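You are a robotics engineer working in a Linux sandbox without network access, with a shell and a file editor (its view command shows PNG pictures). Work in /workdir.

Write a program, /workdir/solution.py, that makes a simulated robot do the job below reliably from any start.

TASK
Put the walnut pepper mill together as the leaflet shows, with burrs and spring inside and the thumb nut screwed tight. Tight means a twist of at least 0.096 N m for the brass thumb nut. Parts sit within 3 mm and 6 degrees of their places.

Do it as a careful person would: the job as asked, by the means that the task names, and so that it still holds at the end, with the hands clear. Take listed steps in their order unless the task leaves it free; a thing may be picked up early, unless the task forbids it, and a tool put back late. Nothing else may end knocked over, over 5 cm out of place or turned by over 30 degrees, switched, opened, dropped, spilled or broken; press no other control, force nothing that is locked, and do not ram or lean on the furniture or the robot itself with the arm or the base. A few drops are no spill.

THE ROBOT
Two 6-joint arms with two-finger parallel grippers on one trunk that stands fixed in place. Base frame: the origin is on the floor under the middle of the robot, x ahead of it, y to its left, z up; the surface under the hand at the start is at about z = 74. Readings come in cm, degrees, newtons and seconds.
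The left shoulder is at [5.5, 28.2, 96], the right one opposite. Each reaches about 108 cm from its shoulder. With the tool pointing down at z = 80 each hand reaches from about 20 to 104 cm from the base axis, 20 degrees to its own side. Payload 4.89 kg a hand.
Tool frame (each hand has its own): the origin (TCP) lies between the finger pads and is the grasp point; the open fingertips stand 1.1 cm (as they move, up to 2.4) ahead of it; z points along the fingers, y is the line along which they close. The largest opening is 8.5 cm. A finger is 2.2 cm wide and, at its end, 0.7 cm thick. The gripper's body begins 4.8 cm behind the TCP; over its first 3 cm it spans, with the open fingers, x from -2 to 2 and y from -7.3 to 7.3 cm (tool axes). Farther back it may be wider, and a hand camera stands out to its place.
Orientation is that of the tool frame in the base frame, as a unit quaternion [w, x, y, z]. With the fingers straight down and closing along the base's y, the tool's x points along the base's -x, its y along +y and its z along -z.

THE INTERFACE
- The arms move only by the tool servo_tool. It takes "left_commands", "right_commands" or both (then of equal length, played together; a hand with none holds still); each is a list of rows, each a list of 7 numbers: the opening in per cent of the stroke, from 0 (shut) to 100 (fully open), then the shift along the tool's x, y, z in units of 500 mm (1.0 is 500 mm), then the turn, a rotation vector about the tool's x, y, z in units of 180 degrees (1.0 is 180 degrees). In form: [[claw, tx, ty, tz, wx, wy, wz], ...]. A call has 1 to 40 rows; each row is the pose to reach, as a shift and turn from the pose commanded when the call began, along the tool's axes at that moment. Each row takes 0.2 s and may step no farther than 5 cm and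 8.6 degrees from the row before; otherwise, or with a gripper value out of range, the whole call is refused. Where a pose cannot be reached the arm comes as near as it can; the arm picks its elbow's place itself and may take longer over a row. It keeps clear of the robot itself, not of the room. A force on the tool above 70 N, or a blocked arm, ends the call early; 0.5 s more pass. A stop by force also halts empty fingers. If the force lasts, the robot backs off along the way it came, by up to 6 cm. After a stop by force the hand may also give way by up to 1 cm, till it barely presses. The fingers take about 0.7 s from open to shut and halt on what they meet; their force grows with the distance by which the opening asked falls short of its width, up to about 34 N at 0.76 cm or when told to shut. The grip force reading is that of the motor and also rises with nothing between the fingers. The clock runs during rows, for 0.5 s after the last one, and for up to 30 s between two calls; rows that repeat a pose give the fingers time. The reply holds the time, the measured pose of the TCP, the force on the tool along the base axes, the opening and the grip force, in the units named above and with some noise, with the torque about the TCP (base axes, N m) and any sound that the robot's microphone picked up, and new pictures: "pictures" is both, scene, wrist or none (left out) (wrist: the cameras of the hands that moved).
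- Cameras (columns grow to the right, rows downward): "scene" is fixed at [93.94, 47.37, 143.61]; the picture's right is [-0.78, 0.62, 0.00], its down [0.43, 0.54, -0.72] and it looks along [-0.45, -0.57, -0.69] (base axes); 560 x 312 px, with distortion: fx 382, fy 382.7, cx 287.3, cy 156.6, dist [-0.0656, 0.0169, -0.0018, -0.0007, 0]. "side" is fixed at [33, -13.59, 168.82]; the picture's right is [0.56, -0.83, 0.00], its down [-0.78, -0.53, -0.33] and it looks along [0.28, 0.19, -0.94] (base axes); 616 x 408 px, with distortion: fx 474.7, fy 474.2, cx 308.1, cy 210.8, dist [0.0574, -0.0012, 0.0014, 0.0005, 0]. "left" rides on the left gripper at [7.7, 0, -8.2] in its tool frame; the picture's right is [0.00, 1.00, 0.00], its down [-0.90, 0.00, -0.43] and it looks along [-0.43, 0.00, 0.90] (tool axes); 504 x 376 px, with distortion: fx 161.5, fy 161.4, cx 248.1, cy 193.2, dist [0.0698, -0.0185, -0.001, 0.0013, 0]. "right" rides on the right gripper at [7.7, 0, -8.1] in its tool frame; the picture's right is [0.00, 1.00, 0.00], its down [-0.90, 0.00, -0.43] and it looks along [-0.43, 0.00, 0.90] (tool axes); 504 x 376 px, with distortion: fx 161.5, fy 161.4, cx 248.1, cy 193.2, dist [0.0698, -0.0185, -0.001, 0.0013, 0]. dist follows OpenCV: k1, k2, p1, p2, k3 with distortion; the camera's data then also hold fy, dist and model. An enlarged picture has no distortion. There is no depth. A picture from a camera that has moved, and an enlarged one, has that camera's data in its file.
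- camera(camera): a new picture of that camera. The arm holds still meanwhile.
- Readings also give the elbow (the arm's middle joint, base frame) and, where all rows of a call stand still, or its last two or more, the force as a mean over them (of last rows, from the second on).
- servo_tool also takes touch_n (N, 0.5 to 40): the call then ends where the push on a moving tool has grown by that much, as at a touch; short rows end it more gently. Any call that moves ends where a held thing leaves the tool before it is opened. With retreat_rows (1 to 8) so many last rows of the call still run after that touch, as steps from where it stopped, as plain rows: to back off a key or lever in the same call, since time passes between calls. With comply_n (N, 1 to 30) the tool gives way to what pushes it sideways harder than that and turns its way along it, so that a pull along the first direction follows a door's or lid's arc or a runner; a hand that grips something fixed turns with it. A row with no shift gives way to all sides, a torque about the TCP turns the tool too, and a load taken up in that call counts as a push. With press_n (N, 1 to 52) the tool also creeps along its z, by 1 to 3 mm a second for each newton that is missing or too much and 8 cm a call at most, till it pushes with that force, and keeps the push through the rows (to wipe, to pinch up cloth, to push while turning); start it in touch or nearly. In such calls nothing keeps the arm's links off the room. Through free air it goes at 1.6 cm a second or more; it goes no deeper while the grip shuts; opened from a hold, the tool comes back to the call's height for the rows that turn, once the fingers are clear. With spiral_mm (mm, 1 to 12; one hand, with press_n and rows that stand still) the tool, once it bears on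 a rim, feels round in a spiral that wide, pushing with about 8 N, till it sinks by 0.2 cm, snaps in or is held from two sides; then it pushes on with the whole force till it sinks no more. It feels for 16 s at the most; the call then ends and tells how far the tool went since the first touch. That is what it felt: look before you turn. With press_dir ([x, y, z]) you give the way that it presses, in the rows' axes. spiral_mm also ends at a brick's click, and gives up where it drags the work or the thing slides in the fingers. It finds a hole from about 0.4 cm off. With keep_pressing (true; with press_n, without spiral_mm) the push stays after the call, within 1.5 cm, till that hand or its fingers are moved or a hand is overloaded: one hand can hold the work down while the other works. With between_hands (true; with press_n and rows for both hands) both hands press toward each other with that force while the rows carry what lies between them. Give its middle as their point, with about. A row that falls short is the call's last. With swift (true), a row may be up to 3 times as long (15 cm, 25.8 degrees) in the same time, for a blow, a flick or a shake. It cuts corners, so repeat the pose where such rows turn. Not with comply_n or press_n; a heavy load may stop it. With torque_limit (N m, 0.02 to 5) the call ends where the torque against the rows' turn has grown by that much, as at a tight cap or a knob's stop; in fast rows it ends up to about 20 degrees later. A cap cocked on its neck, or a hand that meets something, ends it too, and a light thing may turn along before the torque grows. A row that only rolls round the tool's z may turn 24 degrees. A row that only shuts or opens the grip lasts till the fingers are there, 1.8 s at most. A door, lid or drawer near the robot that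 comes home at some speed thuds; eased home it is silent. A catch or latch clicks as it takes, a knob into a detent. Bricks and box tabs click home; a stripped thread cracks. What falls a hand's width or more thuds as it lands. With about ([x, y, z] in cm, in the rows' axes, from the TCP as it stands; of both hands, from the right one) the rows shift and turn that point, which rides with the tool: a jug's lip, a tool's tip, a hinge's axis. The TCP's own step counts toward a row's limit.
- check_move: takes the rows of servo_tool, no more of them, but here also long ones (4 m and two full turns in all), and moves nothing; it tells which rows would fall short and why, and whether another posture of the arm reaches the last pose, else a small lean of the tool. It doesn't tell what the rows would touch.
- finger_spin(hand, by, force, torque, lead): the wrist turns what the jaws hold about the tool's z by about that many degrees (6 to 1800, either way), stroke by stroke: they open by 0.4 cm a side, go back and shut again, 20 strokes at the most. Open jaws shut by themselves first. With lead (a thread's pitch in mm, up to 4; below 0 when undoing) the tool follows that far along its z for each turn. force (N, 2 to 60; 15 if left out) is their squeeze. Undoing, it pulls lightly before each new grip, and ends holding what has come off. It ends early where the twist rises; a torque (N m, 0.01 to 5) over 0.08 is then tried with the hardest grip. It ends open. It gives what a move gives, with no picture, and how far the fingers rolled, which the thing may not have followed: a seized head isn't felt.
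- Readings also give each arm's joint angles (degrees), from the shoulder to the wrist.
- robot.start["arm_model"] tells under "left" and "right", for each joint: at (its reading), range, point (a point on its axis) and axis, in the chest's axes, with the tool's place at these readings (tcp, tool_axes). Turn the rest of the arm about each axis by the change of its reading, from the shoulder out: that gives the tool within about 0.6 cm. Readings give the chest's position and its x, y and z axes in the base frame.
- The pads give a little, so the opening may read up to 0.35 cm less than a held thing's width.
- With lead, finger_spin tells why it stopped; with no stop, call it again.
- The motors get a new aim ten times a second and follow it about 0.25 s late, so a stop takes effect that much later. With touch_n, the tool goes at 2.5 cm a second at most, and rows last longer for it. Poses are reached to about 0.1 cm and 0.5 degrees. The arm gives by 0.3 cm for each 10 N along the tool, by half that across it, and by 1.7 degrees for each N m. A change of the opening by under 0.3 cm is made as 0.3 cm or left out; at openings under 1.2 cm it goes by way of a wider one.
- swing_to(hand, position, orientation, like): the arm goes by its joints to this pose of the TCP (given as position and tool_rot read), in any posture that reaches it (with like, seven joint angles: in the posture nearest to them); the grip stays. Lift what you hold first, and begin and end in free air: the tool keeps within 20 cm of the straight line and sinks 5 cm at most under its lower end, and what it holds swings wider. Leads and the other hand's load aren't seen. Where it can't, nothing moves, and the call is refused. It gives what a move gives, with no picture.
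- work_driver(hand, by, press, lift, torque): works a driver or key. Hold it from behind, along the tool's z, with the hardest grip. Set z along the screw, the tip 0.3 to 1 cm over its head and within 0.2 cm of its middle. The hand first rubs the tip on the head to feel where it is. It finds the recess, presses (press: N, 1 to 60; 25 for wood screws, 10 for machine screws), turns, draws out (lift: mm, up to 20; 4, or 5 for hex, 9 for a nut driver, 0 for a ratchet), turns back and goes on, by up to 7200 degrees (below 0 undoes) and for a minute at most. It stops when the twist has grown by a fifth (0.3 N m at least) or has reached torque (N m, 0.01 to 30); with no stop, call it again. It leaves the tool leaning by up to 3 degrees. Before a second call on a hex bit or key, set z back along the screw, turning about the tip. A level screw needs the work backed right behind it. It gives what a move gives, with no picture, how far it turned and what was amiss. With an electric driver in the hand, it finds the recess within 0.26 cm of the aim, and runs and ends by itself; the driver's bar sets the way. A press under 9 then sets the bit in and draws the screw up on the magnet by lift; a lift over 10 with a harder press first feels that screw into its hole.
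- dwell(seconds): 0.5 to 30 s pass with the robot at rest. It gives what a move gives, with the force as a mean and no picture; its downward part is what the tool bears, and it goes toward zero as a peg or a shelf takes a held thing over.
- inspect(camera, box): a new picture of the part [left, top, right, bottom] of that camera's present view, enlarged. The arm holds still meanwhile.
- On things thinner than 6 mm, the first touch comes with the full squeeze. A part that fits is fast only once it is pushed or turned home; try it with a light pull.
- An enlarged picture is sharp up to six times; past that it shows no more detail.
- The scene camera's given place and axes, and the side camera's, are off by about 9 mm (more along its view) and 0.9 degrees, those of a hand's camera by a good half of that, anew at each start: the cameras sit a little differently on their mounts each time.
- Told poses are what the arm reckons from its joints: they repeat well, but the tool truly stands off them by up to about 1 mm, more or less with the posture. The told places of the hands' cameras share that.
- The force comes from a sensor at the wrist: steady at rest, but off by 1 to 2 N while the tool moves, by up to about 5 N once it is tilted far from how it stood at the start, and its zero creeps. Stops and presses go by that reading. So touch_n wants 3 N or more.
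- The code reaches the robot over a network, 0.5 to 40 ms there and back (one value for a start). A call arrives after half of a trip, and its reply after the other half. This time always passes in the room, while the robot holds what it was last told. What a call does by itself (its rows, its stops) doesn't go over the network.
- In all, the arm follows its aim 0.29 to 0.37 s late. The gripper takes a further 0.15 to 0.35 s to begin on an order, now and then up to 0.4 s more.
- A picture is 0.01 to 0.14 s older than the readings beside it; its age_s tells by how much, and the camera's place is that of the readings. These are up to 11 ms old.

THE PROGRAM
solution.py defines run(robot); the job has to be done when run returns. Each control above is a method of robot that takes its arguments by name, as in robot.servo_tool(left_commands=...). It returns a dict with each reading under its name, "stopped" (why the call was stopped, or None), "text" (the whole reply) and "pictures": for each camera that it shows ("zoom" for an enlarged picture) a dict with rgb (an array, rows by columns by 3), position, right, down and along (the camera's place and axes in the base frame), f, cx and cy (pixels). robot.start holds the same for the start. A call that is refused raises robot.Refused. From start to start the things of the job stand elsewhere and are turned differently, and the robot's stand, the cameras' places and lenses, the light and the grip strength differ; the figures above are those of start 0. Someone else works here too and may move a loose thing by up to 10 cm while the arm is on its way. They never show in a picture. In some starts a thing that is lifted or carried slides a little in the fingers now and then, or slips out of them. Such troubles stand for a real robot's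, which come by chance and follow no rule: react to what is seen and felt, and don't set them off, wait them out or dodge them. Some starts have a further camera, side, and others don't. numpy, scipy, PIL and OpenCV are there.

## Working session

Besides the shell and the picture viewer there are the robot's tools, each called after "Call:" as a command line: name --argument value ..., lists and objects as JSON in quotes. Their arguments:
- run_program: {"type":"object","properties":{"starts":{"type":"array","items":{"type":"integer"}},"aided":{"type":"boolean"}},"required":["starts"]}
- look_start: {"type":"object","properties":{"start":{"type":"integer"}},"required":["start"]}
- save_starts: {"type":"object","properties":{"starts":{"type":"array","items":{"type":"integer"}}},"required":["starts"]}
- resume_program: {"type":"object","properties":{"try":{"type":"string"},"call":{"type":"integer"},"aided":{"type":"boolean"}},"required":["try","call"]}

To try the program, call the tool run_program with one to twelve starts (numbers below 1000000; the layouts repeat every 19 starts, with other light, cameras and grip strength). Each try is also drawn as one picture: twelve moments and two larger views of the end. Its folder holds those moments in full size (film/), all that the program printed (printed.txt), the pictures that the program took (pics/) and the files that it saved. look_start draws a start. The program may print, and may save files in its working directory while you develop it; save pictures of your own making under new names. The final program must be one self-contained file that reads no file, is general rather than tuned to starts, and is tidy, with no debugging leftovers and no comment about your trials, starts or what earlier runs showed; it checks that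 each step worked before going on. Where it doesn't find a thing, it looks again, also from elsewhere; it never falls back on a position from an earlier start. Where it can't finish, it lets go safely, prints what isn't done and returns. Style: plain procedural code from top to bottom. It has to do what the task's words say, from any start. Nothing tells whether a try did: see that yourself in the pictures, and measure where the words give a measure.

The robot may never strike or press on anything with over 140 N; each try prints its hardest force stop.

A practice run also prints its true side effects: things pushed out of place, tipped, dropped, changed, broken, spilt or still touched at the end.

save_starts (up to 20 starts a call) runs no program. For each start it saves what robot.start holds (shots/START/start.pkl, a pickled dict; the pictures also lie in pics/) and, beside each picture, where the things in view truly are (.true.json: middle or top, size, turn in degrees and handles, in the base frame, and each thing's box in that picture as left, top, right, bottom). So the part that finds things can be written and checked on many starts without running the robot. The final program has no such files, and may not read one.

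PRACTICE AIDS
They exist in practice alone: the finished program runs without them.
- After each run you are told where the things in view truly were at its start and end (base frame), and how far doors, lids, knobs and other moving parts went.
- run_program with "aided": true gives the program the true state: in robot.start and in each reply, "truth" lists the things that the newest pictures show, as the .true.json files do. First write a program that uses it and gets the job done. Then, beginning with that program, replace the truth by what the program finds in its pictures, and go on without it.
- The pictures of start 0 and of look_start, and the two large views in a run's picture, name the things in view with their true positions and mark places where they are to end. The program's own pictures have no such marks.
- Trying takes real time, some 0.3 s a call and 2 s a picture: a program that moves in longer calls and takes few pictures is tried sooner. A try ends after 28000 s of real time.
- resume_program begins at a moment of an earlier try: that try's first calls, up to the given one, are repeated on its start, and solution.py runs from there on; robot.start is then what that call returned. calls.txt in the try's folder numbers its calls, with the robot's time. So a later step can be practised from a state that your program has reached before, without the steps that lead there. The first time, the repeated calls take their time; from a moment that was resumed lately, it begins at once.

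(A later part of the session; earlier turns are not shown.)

```bash
cd /workdir/dev; wc -l p[0-9]_*.py; cat p0_head.py p1_models.py
```

```text
   94 p0_head.py
  154 p1_models.py
  170 p2_fit.py
  286 p3_arm.py
  162 p4_look.py
  262 p5_survey.py
  211 p6_handle.py
  332 p7_work.py
  106 p8_main.py
 1777 total
"""Put the walnut pepper mill together.

Lengths are in cm, angles in degrees, poses are 4 x 4 matrices.  A part's own
frame has its origin in the middle of its underside and z along its bore.
"""
import itertools

import cv2
import numpy as np
from scipy.spatial.distance import cdist
from scipy.spatial.transform import Rotation

UP = np.array([0.0, 0.0, 1.0])
FINGERS_DOWN = np.diag([1.0, -1.0, -1.0])
HANDS = ("left", "right")
OTHER = dict(left="right", right="left")


class Trouble(Exception):
    """A step that could not be done."""


# ---------------------------------------------------------------- poses

def turn(vector):
    return cv2.Rodrigues(np.radians(np.asarray(vector, float)))[0]


def turn_vector(rot):
    return np.degrees(Rotation.from_matrix(rot).as_rotvec())


def frame(position=(0, 0, 0), rot=np.eye(3)):
    pose = np.eye(4)
    pose[:3, :3] = rot
    pose[:3, 3] = position
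    return pose


def inverse(pose):
    return frame(-pose[:3, :3].T @ pose[:3, 3], pose[:3, :3].T)


def place(pose, points):
    return np.asarray(points, float) @ pose[:3, :3].T + pose[:3, 3]


def shifted(pose, by):
    return frame(by) @ pose


def turned(pose, vector, pivot):
    return frame(pivot, turn(vector)) @ frame(-np.asarray(pivot, float)) @ pose


def unit(v):
    v = np.asarray(v, float)
    return v / np.maximum(np.linalg.norm(v, axis=-1, keepdims=True), 1e-9)


def angle(a, b):
    return np.degrees(np.arccos(np.clip(unit(a) @ unit(b), -1, 1)))


def wrap(value, period=360.0):
    return (value + period / 2) % period - period / 2


def level(heading):
    return np.array([np.cos(np.radians(heading)), np.sin(np.radians(heading)), 0.0])


def heading_of(v):
    return np.degrees(np.arctan2(v[1], v[0]))


def lattice(reach, step):
    axes = [np.arange(-int(r / step), int(r / step) + 1) * step for r in reach]
    return np.stack(np.meshgrid(*axes, indexing="ij"), -1).reshape(-1, 3)


def swing(a, b):
    """The shortest rotation that takes direction a to direction b."""
    axis = np.cross(unit(a), unit(b))
    if np.linalg.norm(axis) < 1e-6:
        axis = np.cross(a, [0.6, 0.8, 0.01])
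    return turn(unit(axis) * angle(a, b))


def tool_rot(heading, lean=0.0):
    """Fingers down, the camera's side toward heading, leaning so that the camera rises."""
    return turn([0, 0, heading]) @ turn([0, -lean, 0]) @ FINGERS_DOWN


# ---------------------------------------------------------------- shapes

def oblong(x, y, corners=(0.0, 0.0)):
    """A rectangle with these half sides as (angles, radii); corners rounds its two ends in y."""
    points = []
    for k, (sx, sy) in enumerate(((1, 1), (-1, 1), (-1, -1), (1, -1))):
        r = corners[k // 2]
        arc = (k + np.linspace(0, 1, 6 if r else 1)) * np.pi / 2
        points += list(np.c_[sx * (x - r) + r * np.cos(arc), sy * (y - r) + r * np.sin(arc)])
    x, y = np.transpose(points)
    return np.arctan2(y, x) % (2 * np.pi), np.hypot(x, y)


CIRCLE = np.arange(48) * np.pi / 24, np.ones(48)
SQUARE = oblong(1, 1)


def body(profile, section=CIRCLE, at=(0, 0, 0), twist=0.0):
    """A section scaled along z by a profile of (radius, height) pairs."""
    angles, radii = section
    corners = np.c_[radii * np.cos(angles), radii * np.sin(angles)]
    sides = np.roll(corners, -1, 0) - corners
    outward = unit(sides[:, ::-1] * [1, -1])
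    fine = np.radians(np.arange(720) / 2)
    k = (np.searchsorted(angles, fine, "right") - 1) % len(angles)
    reach = (corners[k] * outward[k]).sum(1) / (outward[k] * np.c_[np.cos(fine), np.sin(fine)]).sum(1)
    return dict(profile=np.array(profile, float), section=section, reach=reach, at=np.array(at, float), twist=twist)


def within(shape, points, margin):
    p = points - shape["at"]
    radius, height = shape["profile"].T
    limit = np.interp(p[..., 2], height, radius)
    if shape["section"] is not CIRCLE:
        bearing = np.degrees(np.arctan2(p[..., 1], p[..., 0])) - shape["twist"] * p[..., 2]
        limit = limit * shape["reach"][np.int32(bearing * 2 + 1440.5) % 720]
    return (np.hypot(p[..., 0], p[..., 1]) < limit + margin) & \
        (p[..., 2] > height[0] - margin) & (p[..., 2] < height[-1] + margin)


def solid_at(model, points, margin=0.025):
    inside = np.zeros(points.shape[:-1], bool)
    for outer, bore in model["solids"]:
        here = within(outer, points, -margin)
        inside |= here if bore is None else here & ~within(bore, points, margin)
    return inside


def body_edges(shape, hollow, spacing):
    """Rows of (point, tangent, the two faces' normals, length, sharp) along a body's mesh edges."""
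    angles, radii = shape["section"]
    rings = np.array([np.c_[r * radii * np.cos(angles + np.radians(shape["twist"] * z)),
                            r * radii * np.sin(angles + np.radians(shape["twist"] * z)), np.full(len(radii), z)]
                      for r, z in shape["profile"]]) + shape["at"]
    ahead = np.roll(rings, -1, 1)
    faces = unit(np.cross(ahead[1:] - rings[:-1], rings[1:] - ahead[:-1])) * (-1 if hollow else 1)
    cap = np.tile(UP, (1, len(radii), 1))
    capped = np.concatenate([-cap, faces, cap])
    rows = []
    for a, b, n1, n2, limit in ((rings, ahead, capped[:-1], capped[1:], 0.85),
                                (rings[:-1], rings[1:], faces, np.roll(faces, 1, 1), 0.3)):
        for p, q, u, v in zip(*(x.reshape(-1, 3) for x in (a, b, n1, n2))):
            length = np.linalg.norm(q - p)
            count = int(length / spacing) + 1
            rows += [np.r_[p + (q - p) * (k + 0.5) / count, unit(q - p), u, v, length / count, u @ v < limit]
                     for k in range(count)]
    return np.array(rows)


def make_model(solids, spacing=0.2, around=()):
    """Solids are (outer, bore) pairs of bodies; those around them hide edges but show none."""
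    edges = np.concatenate([body_edges(shape, k == 1, spacing)
                            for pair in solids for k, shape in enumerate(pair) if shape is not None])
    points = edges[:, :3]
    low, high = points.min(0), points.max(0)
    model = dict(solids=[*solids, *around], edges=edges, middle=(low + high) / 2, half=(high - low) / 2,
                 size=np.linalg.norm(high - low),
                 skin=points[np.unique(np.round(points / 0.5), axis=0, return_index=True)[1]])
    filling = model["middle"] + lattice(model["half"], max(0.15, model["size"] / 40))
    return dict(model, core=filling[solid_at(model, filling, 0)])


def raised(solids, height):
    return [tuple(shape and dict(shape, at=shape["at"] + height * UP) for shape in pair) for pair in solids]


SHOULDER, SHAFT_TOP, KNOB = 13.82, 14.8, (4.9, 0, 0)
FLUTES = np.arange(60) * np.pi / 30, 1 + 0.075 * np.cos(np.arange(60) * np.pi / 3)
SOLIDS = {
    "foot": [(body([(2.72, 0), (2.8, 0.08), (2.8, 1.32), (2.72, 1.4)]), None),
             (body([(2.1, 1.4), (2.1, 2.4)]), body([(1.67, 1.4), (1.67, 2.3), (1.76, 2.4)])),
             (body([(0.242, 1.4), (0.242, SHOULDER)], SQUARE), None),
             (body([(0.246, SHOULDER), (0.246, 14.64), (0.158, SHAFT_TOP)]), None)],
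    "cone": [(body([(0.94, 0), (0.93, 0.3), (0.92, 0.6), (0.9, 0.85), (0.82, 1.1), (0.74, 1.35), (0.658, 1.6)],
                   FLUTES, twist=-14.3), body([(0.295, 0), (0.295, 1.6)], SQUARE))],
    "ring": [(body([(1.52, 0), (1.6, 0.08), (1.6, 1.73), (1.54, 1.8)]),
              body([(1.2, 0), (1.09, 0.12), (1.09, 1.62), (1.28, 1.8)]))],
    "spring": [(body([(0.625, 0.05), (0.625, 2.35)]), body([(0.525, 0.05), (0.525, 2.35)]))],
    "barrel": [(body([(2.79, 0), (2.8, 1.12), (2.63, 1.53), (2.68, 2.1), (2.18, 5.17), (2.43, 7.38), (2.59, 8.0),
                      (2.59, 8.8)]),
                body([(2.26, 0), (2.2, 0.1), (2.2, 1.05), (1.7, 1.06), (1.7, 8.7), (1.79, 8.8)]))],
    "disc": [(body([(1.55, 0), (1.64, 0.08), (1.64, 0.6)]), body([(0.57, 0), (0.425, 0.15), (0.425, 0.6)])),
             (body([(2.44, 0.6), (2.5, 0.66), (2.5, 0.89), (2.45, 0.95)]), body([(0.425, 0.6), (0.425, 0.95)]))],
    "head": [(body([(2.4, 0), (2.64, 0.5), (2.61, 1.66), (2.17, 2.34), (2.03, 2.5)]),
              body([(0.58, 0), (0.41, 0.15), (0.41, 2.5)]))],
    "crank": [(body([(0.89, 0), (0.89, 0.75), (0.85, 0.79)]), body([(0.295, 0), (0.295, 0.79)], SQUARE)),
              (body([(1, 0), (1, 0.33)], oblong(2.37, 0.42), at=(3.07, 0, 0)), None),
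              (body([(0.47, 0.33), (0.66, 0.85), (0.73, 1.3), (0.69, 1.65), (0.4, 2.2)], at=KNOB), None)],
    "nut": [(body([(0.91, 0), (1.0, 0.08), (1.0, 1.1), (0.975, 1.13), (0.96, 1.3), (0.89, 1.48), (0.72, 1.66),
                   (0.52, 1.79), (0.25, 1.88), (0.01, 1.92)]), body([(0.42, 0), (0.285, 0.14), (0.285, 1.2)]))],
}
MODELS = {name: make_model(solids) for name, solids in SOLIDS.items()}
PAD = oblong(1.095, 1.875, (0.49, 0))
PADS = make_model([(body([(1, a), (1, b)], PAD, at=(0, -0.72, 0)), None)
                   for a, b in ((4.27, 4.43), (4.43, 4.935), (-4.43, -4.27), (-4.935, -4.43))], 0.1)
PADS_IN_TOOL = frame(rot=turn([90, 0, 0]))

# The parts in the leaflet's order; "mill" is the foot with all that is on it so far.  For each: the height of its
# seat over the foot's underside, its width where it is gripped, how far down the fingertips come on it, where it
# is gripped when it doesn't stand, the leans of the hand that let the shaft pass, and its tilts when toppled.
ORDER = ("cone", "ring", "spring", "barrel", "disc", "head", "crank", "nut")
SEAT = dict(cone=1.4, ring=1.4, spring=3.0, barrel=1.4, disc=9.6, head=10.55, crank=13.05, nut=13.85)
WIDTH = dict(mill=5.6, cone=2.0, ring=3.2, spring=1.3, barrel=5.2, disc=5.0, head=5.25, crank=1.78, nut=2.0)
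LOWEST = dict(mill=0.3, cone=0.25, ring=0.3, spring=0.9, barrel=7.4, disc=0.3, head=0.5, crank=0.15, nut=0.3)
WAIST = dict(mill=0.9, cone=0.6, ring=0.9, spring=1.2, barrel=4.6, disc=0.75, head=1.15, crank=0.4, nut=0.7)
LEANS = dict(cone=(27.5, 50), ring=(27.5, 50), spring=(27.5, 50), barrel=(0,), disc=(0, 27.5), head=(0, 27.5),
             crank=(27.5, 0), nut=(0,))
TOPPLED = dict(mill=(100,), cone=(92, 109), ring=(90,), spring=(90,), barrel=(91,), head=(90,),
               nut=(90, 125, 145, 165))
KEYED, KEY_PLAY = ("cone", "crank"), 14.5
PITCH_MM, TIGHT = 0.8, 0.096


def mill_model(done):
    return make_model(SOLIDS["foot"] + [pair for name in done for pair in raised(SOLIDS[name], SEAT[name])])


def askew(held):
    """Whether the fingers close on a part otherwise than across its bore."""
    return abs(held[1, 2]) > 0.3


def grip_width(name, held):
    """How wide a part is where the pads meet it."""
    x, y, z = place(held, MODELS[name]["edges"][:, :3]).T
    return np.ptp(np.r_[0, y[(np.abs(x) < 1.0) & (z > -1.4) & (z < 2.2)]])


def width_fits(name, held, width):
    """Whether the fingers' opening is that of a part; one that is taken askew may turn between them."""
    expected = grip_width(name, held)
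    return (0.6 if askew(held) else expected - 0.45) < width < expected + 0.45
```

```bash
cd /workdir/dev; cat p2_fit.py p3_arm.py
```

```text
# ---------------------------------------------------------------- matching shapes to pictures

def make_view(rgb, pose, f, cx, cy, blocks=()):
    """A pinhole picture with its colour gradients; blocks are boxes that hide what is behind them."""
    image = cv2.GaussianBlur(np.float32(rgb), (0, 0), 1.1)
    gx, gy = (cv2.Sobel(image, cv2.CV_32F, *d, scale=0.125) for d in ((1, 0), (0, 1)))
    xx, xy, yy = (gx * gx).sum(2), (gx * gy).sum(2), (gy * gy).sum(2)
    floor = max(2.5 * np.sqrt(np.percentile(xx + yy, 40)), 2.0)
    return dict(rgb=rgb, image=image, tensor=np.dstack([xx, xy, yy]), floor=floor, pose=pose, f=f,
                centre=np.array([cx, cy]), blocks=blocks, maps={})


def project(view, points):
    p = (np.asarray(points, float) - view["pose"][:3, 3]) @ view["pose"][:3, :3]
    depth = np.maximum(p[..., 2:], 0.5)
    return view["centre"] + view["f"] * p[..., :2] / depth, depth[..., 0]


def ray(view, pixels):
    flat = (np.asarray(pixels, float) - view["centre"]) / view["f"]
    return np.concatenate([flat, np.ones_like(flat[..., :1])], -1) @ view["pose"][:3, :3].T


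def sample(image, pixels):
    return cv2.remap(image, np.float32(pixels), None, cv2.INTER_LINEAR)


def blocked(view, points):
    hidden = np.zeros(len(points), bool)
    for to_box, half in view["blocks"]:
        start = place(to_box, view["pose"][:3, 3])
        step = place(to_box, points) - start + 1e-9
        a, b = (-half - start) / step, (half - start) / step
        enter, leave = np.minimum(a, b).max(1), np.maximum(a, b).min(1)
        hidden |= (enter < leave) & (enter < 0.995) & (leave > 0)
    return hidden


def outline(model, pose, view):
    """The edges that a model shows in a view: points, pixels, pixel normals and lengths in cm."""
    eye = place(inverse(pose), view["pose"][:3, 3])
    edges = model["edges"]
    look = eye - edges[:, :3]
    a, b = (look * edges[:, 6:9]).sum(1), (look * edges[:, 9:12]).sum(1)
    edges = edges[(a * b < 0) | ((edges[:, 13] > 0) & (a > 0))]
    look = unit(eye - edges[:, :3])
    steps = 0.05 + model["size"] * np.linspace(0, 1, 22) ** 2
    edges = edges[~solid_at(model, edges[:, None, :3] + look[:, None] * steps[:, None]).any(1)]
    points = place(pose, edges[:, :3])
    pixels, depth = project(view, points)
    along = (project(view, points + 0.01 * edges[:, 3:6] @ pose[:3, :3].T)[0] - pixels) * 100
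    length = edges[:, 12] * np.linalg.norm(along, axis=1) * depth / view["f"]
    keep = (pixels > 3).all(1) & (pixels < np.array(view["image"].shape[1::-1]) - 4).all(1) & ~blocked(view, points)
    return points[keep], pixels[keep], unit(along[keep])[:, ::-1] * [1, -1], length[keep]


def nearest_edges(view, pixels, normals, spread):
    """For each outline point: how far along its normal the picture has an edge, and how sure that is."""
    reach = int(2.5 * spread) + 2
    offsets = np.arange(-reach, reach + 1.0)
    tensor = sample(view["tensor"], pixels[:, None] + normals[:, None] * offsets[:, None])
    nx, ny = normals[:, :1], normals[:, 1:]
    across = np.maximum(tensor[..., 0] * nx * nx + 2 * tensor[..., 1] * nx * ny + tensor[..., 2] * ny * ny, 0)
    total = tensor[..., 0] + tensor[..., 2] + 1e-6
    strength = np.sqrt(across)
    sure = (across / total) ** 4 * across / (across + view["floor"] ** 2)
    left, middle, right = strength[:, :-2], strength[:, 1:-1], strength[:, 2:]
    peak = (middle > left) & (middle >= right)
    where = offsets[1:-1] + 0.5 * (left - right) / np.minimum(left + right - 2 * middle, -1e-6) * peak
    worth = peak * sure[:, 1:-1] * np.exp(-0.5 * (where / spread) ** 2)
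    best = np.argmax(worth * middle ** 0.3, 1)
    rows = np.arange(len(best))
    return where[rows, best], worth[rows, best]


def refine(pairs, pose, loose, spreads=(6, 4, 3, 2, 2, 1.5, 1.5)):
    """Move a pose till the model's edges lie on those of the pictures.

    pairs are (model, view); loose gives how far the pose may be off along and about x, y and z.
    """
    pivot = pairs[0][0]["middle"]
    moved = np.zeros(6)
    stiffness = np.diag(1 / np.r_[loose[:3], np.radians(loose[3:])] ** 2)
    for spread in spreads:
        centre = place(pose, pivot)
        normal, right = stiffness.copy(), -stiffness @ moved
        for model, view in pairs:
            points, pixels, normals, length = outline(model, pose, view)
            if len(points) < 3:
                continue
            gap, worth = nearest_edges(view, pixels, normals, spread)
            depth = project(view, points)[1][:, None]
            slope = (normals * (pixels - view["centre"])).sum(1, keepdims=True)
            push = np.c_[view["f"] * normals, -slope] / depth @ view["pose"][:3, :3].T
            rows = np.c_[push, np.cross(points - centre, push)]
            weight = worth * length * view["f"] / depth[:, 0] / 12 / spread ** 2
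            normal += rows.T @ (rows * weight[:, None])
            right += rows.T @ (gap * weight)
        step = np.linalg.solve(normal, right)
        moved += step
        pose = shifted(turned(pose, np.degrees(step[3:]), centre), step[:3])
    return pose


def support(pairs, pose, spread=1.5):
    """How much of the outline the pictures bear out: (cm borne out, cm in all)."""
    found = total = 0.0
    for model, view in pairs:
        _, pixels, normals, length = outline(model, pose, view)
        if len(pixels) >= 3:
            found += nearest_edges(view, pixels, normals, spread)[1] @ length
            total += length.sum()
    return found, max(total, 1e-6)


def edge_field(view, blur):
    """The picture's thinned edges as doubled directions, smeared over blur pixels."""
    blur = round(1.3 ** round(np.log(max(blur, 0.9)) / np.log(1.3)), 2)
    maps = view["maps"]
    if 0 not in maps:
        xx, xy, yy = np.moveaxis(view["tensor"], 2, 0)
        total = xx + yy
        across = 0.5 * np.arctan2(2 * xy, xx - yy)
        step = np.dstack([np.cos(across), np.sin(across)])
        here = np.dstack(np.meshgrid(np.arange(xx.shape[1]), np.arange(xx.shape[0])))
        thin = (total >= sample(total, here + step)) & (total > sample(total, here - step))
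        strong = thin * total / (total + view["floor"] ** 2) ** 2
        maps[0] = np.float32(np.dstack([(xx - yy) * strong, 2 * xy * strong]))
    if blur not in maps:
        field = cv2.GaussianBlur(maps[0], (0, 0), blur) * np.float32(2.5 * blur)
        maps[blur] = field / np.maximum(np.linalg.norm(field, axis=2, keepdims=True), 1)
    return maps[blur]


def scan(pairs, pose, shifts, step, count=120):
    """The outline's match at each of many shifts of a pose: (cm borne out for each, cm in all)."""
    found, total = np.zeros(len(shifts)), 1e-6
    for model, view in pairs:
        points, _, normals, length = outline(model, pose, view)
        if len(points) < 3:
            continue
        pick = np.searchsorted(np.cumsum(length), (np.arange(count) + 0.5) / count * length.sum())
        nx, ny = np.float32(normals[pick].T)
        rot, eye = view["pose"][:3, :3], view["pose"][:3, 3]
        local, moves = np.float32((points[pick] - eye) @ rot), np.float32(shifts @ rot)
        field = edge_field(view, 0.55 * step * view["f"] / local[:, 2].mean())
        for first in range(0, len(shifts), 8000):
            x, y, z = (moves[first:first + 8000, k, None] + local[:, k] for k in range(3))
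            seen = cv2.remap(field, x / z * np.float32(view["f"]) + np.float32(view["centre"][0]),
                             y / z * np.float32(view["f"]) + np.float32(view["centre"][1]), cv2.INTER_LINEAR)
            found[first:first + 8000] += (seen[..., 0] @ (nx * nx - ny * ny) + seen[..., 1] @ (2 * nx * ny)) \
                * length.sum() / count
        total += length.sum()
    return found, total


def settle(pairs, poses, shifts, step, loose, keep=4):
    """The best fit from several starting poses, each tried at all shifts: (pose, share borne out)."""
    starts = []
    for pose in poses:
        found, total = scan(pairs, pose, shifts, step)
        starts.append((found.max() - 0.2 * total, shifted(pose, shifts[found.argmax()])))
    fits = []
    for _, pose in sorted(starts, key=lambda s: -s[0])[:keep]:
        pose = refine(pairs, pose, loose)
        found, total = support(pairs, pose)
        fits.append((found - 0.3 * total, pose, found / total))
    return max(fits, key=lambda s: s[0])[1:]


# ---------------------------------------------------------------- the arms and the room they need

STROKE = 8.5
PAD_CORNER = 0.49
BOARD, BOARD_CORNER = np.array([14.0, 28.0, 1.2]), 2.0
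LEAFLET_GAP, LEAFLET_SLOPE, LEAFLET_DEPTH = 1.4, 0.48, 13.0
CORNERS = lattice([1, 1, 1], 1)


def camera_of(picture):
    u, _, v = np.linalg.svd(np.transpose([picture["right"], picture["down"], picture["along"]]))
    return frame(picture["position"], u @ v)


def tool_of(reply, hand):
    w, x, y, z = reply[hand + "_tool_rot"]
    return frame(reply[hand + "_position"], Rotation.from_quat([x, y, z, w]).as_matrix())


def make_arm(start, hand):
    model = start["arm_model"][hand]
    chest = frame(start["chest position"], np.transpose(start["chest axes"]))
    base, _, _, elbow, forearm, knuckle, _ = place(chest, model["point"])
    across = chest[:3, :3] @ model["axis"][1]
    tool, picture = tool_of(start, hand), start["pictures"][hand]
    wrist = place(tool, place(inverse(tool), knuckle) * UP)
    return dict(pose=tool, aim=tool, width=start[hand + "_grip_width"], opening=STROKE, load=None,
                steadies=False, screwing=False, base=base, offset=(wrist - base) @ across, side=1 if hand == "left" else -1,
                bones=np.linalg.norm([elbow - base, forearm - elbow, wrist - knuckle, wrist - tool[:3, 3]], axis=1),
                size=np.array(picture["rgb"].shape[1::-1]), f=picture["f"], dist=picture["dist"],
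                centre=np.array([picture["cx"], picture["cy"]]))


def posture(arm, tool, leeway=0):
    """Where the joints lie for a tool pose, and the wrist's roll; None where it is out of reach."""
    upper, lower, link, hand = arm["bones"]
    wrist = tool[:3, 3] - hand * tool[:3, 2]
    out = wrist - arm["base"]
    if np.hypot(*out[:2]) < 30 or wrist[0] < 26 - leeway / 4:
        return None
    across = level(heading_of(out) - np.degrees(np.arcsin(arm["offset"] / np.hypot(*out[:2]))) + 90)
    back = unit(np.cross(across, tool[:3, 2]))
    knuckle = wrist + link * back
    span = knuckle - arm["offset"] * across - arm["base"]
    length = np.linalg.norm(span)
    roll = np.degrees(np.arctan2(back @ tool[:3, 1], back @ tool[:3, 0]))
    to_forearm = -np.sign(arm["offset"]) * across @ tool[:3, 2]
    if not 22 < length < upper + lower - 2 + leeway / 4 or abs(roll) > 166 + leeway or \
            not -0.92 - leeway / 400 < to_forearm < 0.72 + leeway / 400:
        return None
    bend = np.degrees(np.arccos((upper ** 2 + length ** 2 - lower ** 2) / (2 * upper * length)))
    elbow = arm["base"] + turn(-bend * across) @ span * upper / length
    return dict(joints=[wrist, knuckle, arm["base"] + span, elbow], roll=roll, stretch=length / (upper + lower))


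def fingertip(width):
    return 1.12 + 1.28 * np.sqrt(max(0.0, 1 - (width / STROKE) ** 2))


def gripper_boxes(tool, width):
    """The gripper as boxes: (pose, half sides, what a cm of room beside it is worth)."""
    tip, inner = fingertip(width), width / 2
    finger = [(0.75, 0, 0.67, -3.75, 0), (1.1, 0, 0.67, -3.75, -0.3), (1.1, 0.67, 1.3, -4.5, -0.7),
              (1.1, 1.3, 2.6, -5, -3.2), (1.9, 0.2, 7.3 - inner, -4.8 - tip, -4.3)]
    spans = [((-x, side * (inner + y0), tip + z0), (x, side * (inner + y1), tip + z1), 1.0)
             for side in (-1, 1) for x, y0, y1, z0, z1 in finger]
    spans += [((-2, -7.3, -9), (2, 7.3, -4.8), 1.0), ((-3.75, -3.75, -31), (3.75, 3.75, -8.5), 0.7),
              ((-5.4, -1.7, -11.8), (-3, 1.7, -8), 0.7), ((3.7, -2, -12), (7.2, 2, -10.3), 0.7)]
    boxes = [(tool @ frame(np.add(a, b) / 2), np.abs(np.subtract(a, b)) / 2, worth) for a, b, worth in spans]
    return boxes + [(tool @ frame([8.03, 0, -9.68], turn([0, -25.5, 0])), np.array([1.15, 2.3, 1.4]), 0.8)]


def link_boxes(joints):
    boxes = []
    for a, b, radius in zip(joints, joints[1:], (4.6, 5.5, 6.0)):
        half = np.array([radius, radius, np.linalg.norm(b - a) / 2 + radius])
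        boxes.append((frame((a + b) / 2, swing(UP, b - a)), half, 0.4))
    return boxes


def points_on(boxes):
    grids = [np.meshgrid(*(np.linspace(-h, h, 2 + int(h / 2)) for h in half)) for _, half, _ in boxes]
    return np.concatenate([place(box[0], np.reshape(grid, (3, -1)).T) for box, grid in zip(boxes, grids)])


def load_box(arm, tool):
    if arm["load"] is None:
        return []
    name, held = arm["load"]
    return [(tool @ held @ frame(MODELS[name]["middle"]), MODELS[name]["half"], 1.0)]


def on_board(cell, points, margin=0.0):
    over = np.abs(place(inverse(cell["board"]), points)[..., :2]) - BOARD[:2] + BOARD_CORNER
    return np.linalg.norm(np.maximum(over, 0), axis=-1) + np.minimum(over.max(-1), 0) < BOARD_CORNER + margin


def ground(cell, points, margin=0.0):
    return cell["board"][2, 3] - BOARD[2] * ~on_board(cell, points, margin)


def at_rest(cell, name, pose):
    """A part's pose, raised or lowered till it touches the board or the table."""
    points = place(pose, MODELS[name]["edges"][:, :3])
    return shifted(pose, (ground(cell, points, -0.3) - points[:, 2]).max() * UP)


def board_rim(cell, depth):
    x, y = np.linspace(-1, 1, 70), np.linspace(-1, 1, 140)
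    rim = np.concatenate([np.c_[x, 0 * x + s] for s in (-1, 1)] + [np.c_[0 * y + s, y] for s in (-1, 1)])
    return place(cell["board"], np.c_[rim * BOARD[:2], np.full(len(rim), -depth)])


def obstacles(cell, hand, without=(), other_arm=True):
    """Points on all that a hand has to keep clear of, with a weight for each."""
    groups = [(board_rim(cell, 0.7), 1.0), (board_rim(cell, 0), 8.0)]
    groups += [(place(pose, MODELS[name]["skin"]), 1.0) for name, pose in cell["parts"].items() if name not in without]
    if other_arm:
        arm = cell["arms"][OTHER[hand]]
        stance = posture(arm, arm["pose"], 8)
        boxes = gripper_boxes(arm["pose"], arm["width"]) + (link_boxes(stance["joints"]) if stance else [])
        groups.append((points_on(boxes), 0.6))
    return np.concatenate([g[0] for g in groups]), np.concatenate([np.full(len(g[0]), g[1]) for g in groups])


def clearance(cell, boxes, things):
    """The least room between boxes and the things, the table and the leaflet behind the board."""
    points, weights = things
    least = 3.0
    for (pose, half, worth), distances in zip(boxes, cdist([box[0][:3, 3] for box in boxes], points)):
        near = distances < np.sqrt(half @ half) + 3
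        if near.any():
            over = np.abs(pose[:3, :3].T @ (points[near] - pose[:3, 3]).T) - half[:, None]
            gaps = np.linalg.norm(np.maximum(over, 0), axis=0) + np.minimum(over.max(0), 0)
            least = min(least, worth * (gaps * weights[near]).min())
    corners = np.array([place(pose, CORNERS * half) for pose, half, _ in boxes])
    worth = np.array([[box[2]] for box in boxes])
    x, _, z = np.moveaxis(place(inverse(cell["board"]), corners), -1, 0)
    leaflet = BOARD[0] + LEAFLET_GAP + np.minimum(LEAFLET_SLOPE * (z + BOARD[2]), LEAFLET_DEPTH) - x
    floor = (corners[..., 2] - ground(cell, corners, 0.15)) * np.where(worth == 1, 8, 1)
    return min(least, (worth * np.minimum(leaflet, floor)).min())


def room_at(cell, hand, tool, width, things, loaded=False, leeway=0):
    """The room that a whole arm has at a tool pose; far below zero where it can't get there."""
    arm = cell["arms"][hand]
    stance = posture(arm, tool, leeway)
    if stance is None:
        return -9.0
    boxes = gripper_boxes(tool, width) + link_boxes(stance["joints"])
    return clearance(cell, boxes + (load_box(arm, tool) if loaded else []), things)


# ---------------------------------------------------------------- moving

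def control(cell, name, **arguments):
    try:
        reply = getattr(cell["robot"], name)(**arguments)
    except cell["robot"].Refused as refusal:
        raise Trouble("%s was refused: %s" % (name, refusal))
    for hand, arm in cell["arms"].items():
        if hand + "_position" in reply:
            arm["pose"], arm["width"] = tool_of(reply, hand), reply[hand + "_grip_width"]
    return reply


def lose(cell, name, last_seen, why="is not where it should be"):
    """Note that a part has to be looked for again."""
    cell["missing"][name] = np.array(last_seen)
    return Trouble("the %s %s" % (name, why))


def notice_slips(cell):
    for arm in cell["arms"].values():
        if arm["load"] and arm["width"] < 0.6:
            (name, held), arm["load"], arm["screwing"] = arm["load"], None, False
            raise lose(cell, name, (arm["pose"] @ held)[:3, 3], "has slipped out of the fingers")


def servo(cell, hand, poses, opening=None, **options):
    """Take the tool through these poses; tells whether it was stopped or fell short."""
    arm = cell["arms"][hand]
    if opening is not None:
        arm["opening"] = float(np.clip(opening, 0, STROKE))
    while True:
        steps = [inverse(arm["aim"]) @ pose for pose in poses[:40]]
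        wide = [k for k, step in enumerate(steps) if np.linalg.norm(turn_vector(step[:3, :3])) > 140]
        steps = steps[:wide[0]] if wide else steps
        rows = [[100 * arm["opening"] / STROKE, *map(float, np.r_[step[:3, 3] / 50, turn_vector(step[:3, :3]) / 180])]
                for step in steps]
        reply = control(cell, "servo_tool", **{hand + "_commands": rows}, **options)
        arm["aim"], poses = poses[len(rows) - 1], poses[len(rows):]
        stopped = bool(reply["stopped"]) or "out of reach" in reply["text"]
        if stopped:
            arm["aim"] = arm["pose"]
            if "left the tool" in reply["text"]:
                control(cell, "dwell", seconds=1)
        notice_slips(cell)
        if stopped or not poses:
            return stopped


def glide(start, goal, step=3.5, detour=0.0):
    """Evenly spaced poses from start to goal; the hand turns about the vertical and leans as it goes."""
    ends = []
    for pose in (start, goal):
        lean = swing(-UP, pose[:3, 2])
        heading = heading_of(lean.T @ pose[:3, 0])
        ends.append(np.r_[pose[:3, 3], heading, turn([0, 0, -heading]) @ turn_vector(lean)])
    change = ends[1] - ends[0]
    change[3] = wrap(change[3])
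    change[3] -= detour * np.sign(change[3])
    count = int(max(np.linalg.norm(change[:3]) / step, np.hypot(change[3], 1.3 * np.linalg.norm(change[4:])) / 6.5)) + 1
    return [frame(s[:3], turn([0, 0, s[3]]) @ turn(s[4:]) @ FINGERS_DOWN)
            for s in ends[0] + np.arange(1, count + 1)[:, None] / count * change]


def move(cell, hand, goal, step=3.5, opening=None, **options):
    """Go straight to a pose and settle there; tells whether something stopped the move."""
    poses = glide(cell["arms"][hand]["aim"], goal, step)
    return servo(cell, hand, poses + [goal], opening, **options)


def set_jaws(cell, hand, opening):
    servo(cell, hand, [cell["arms"][hand]["aim"]] * 3, opening)


def lifted(pose, height):
    return shifted(pose, max(0.0, height - pose[2, 3]) * UP)


def safe_height(cell, hand, tool):
    """The tool height at which gripper and load pass over the shaft."""
    arm = cell["arms"][hand]
    boxes = gripper_boxes(tool, 0) + load_box(arm, tool)
    hangs = tool[2, 3] - min(place(pose, CORNERS * half)[:, 2].min() for pose, half, _ in boxes)
    return cell["board"][2, 3] + SHAFT_TOP + 2 + hangs


def rise(cell, hand):
    arm = cell["arms"][hand]
    height = safe_height(cell, hand, arm["aim"])
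    if arm["aim"][2, 3] < height - 0.1 and move(cell, hand, lifted(arm["aim"], height), 1.5):
        raise Trouble("the %s hand was stopped on its way up" % hand)


def eased(arm, tool, share):
    """A tool pose that is, by a share, stood up and drawn toward the middle of the arm's reach."""
    to_middle = ([58, 18 * arm["side"], 0] - tool[:3, 3]) * [1, 1, 0]
    stood_up = turned(tool, share * turn_vector(swing(tool[:3, 2], -UP)), tool[:3, 3])
    return shifted(stood_up, share * min(np.linalg.norm(to_middle), 12) * unit(to_middle))


def travel(cell, hand, goal, opening=None):
    """Go up, across and, feeling the way, down to a pose in free air, on a way that is checked first."""
    arm = cell["arms"][hand]
    start, things = arm["aim"], obstacles(cell, hand)
    width = max(arm["width"], opening or 0)
    lowest = max(safe_height(cell, hand, start), safe_height(cell, hand, goal))
    for share, extra, detour in itertools.product((0, 0.5, 1), (0, 7), (0, 360)):
        up, over = lifted(start, lowest + extra), lifted(goal, lowest + extra)
        first, second = eased(arm, up, share), eased(arm, over, share)
        across = glide(first, second, detour=detour)
        if share:
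            across = glide(up, first) + across + glide(second, over)
        down = glide(over, goal, 1.0)
        stances = [posture(arm, pose, 4) for pose in across + down]
        if None in stances or np.abs(np.diff([stance["roll"] for stance in stances])).max() > 90:
            continue
        needed = min(0.1, room_at(cell, hand, up, width, things, True, 4) - 0.05)
        if all(room_at(cell, hand, pose, width, things, True, 4) > needed for pose in across + down):
            if up[2, 3] > start[2, 3] + 0.1 and servo(cell, hand, glide(start, up, 1.5)) or \
                    servo(cell, hand, across, opening) or \
                    over[2, 3] > goal[2, 3] + 0.05 and servo(cell, hand, down + [goal], touch_n=10):
                raise Trouble("the %s hand was stopped on its way" % hand)
            return
    raise Trouble("the %s hand has no free way" % hand)


def park(cell, hand):
    arm = cell["arms"][hand]
    rest = frame([46, 46 * arm["side"], cell["board"][2, 3] + 30], tool_rot(180))
    if np.linalg.norm(arm["pose"][:3, 3] - rest[:3, 3]) > 2 and not arm["steadies"]:
        travel(cell, hand, rest)
```

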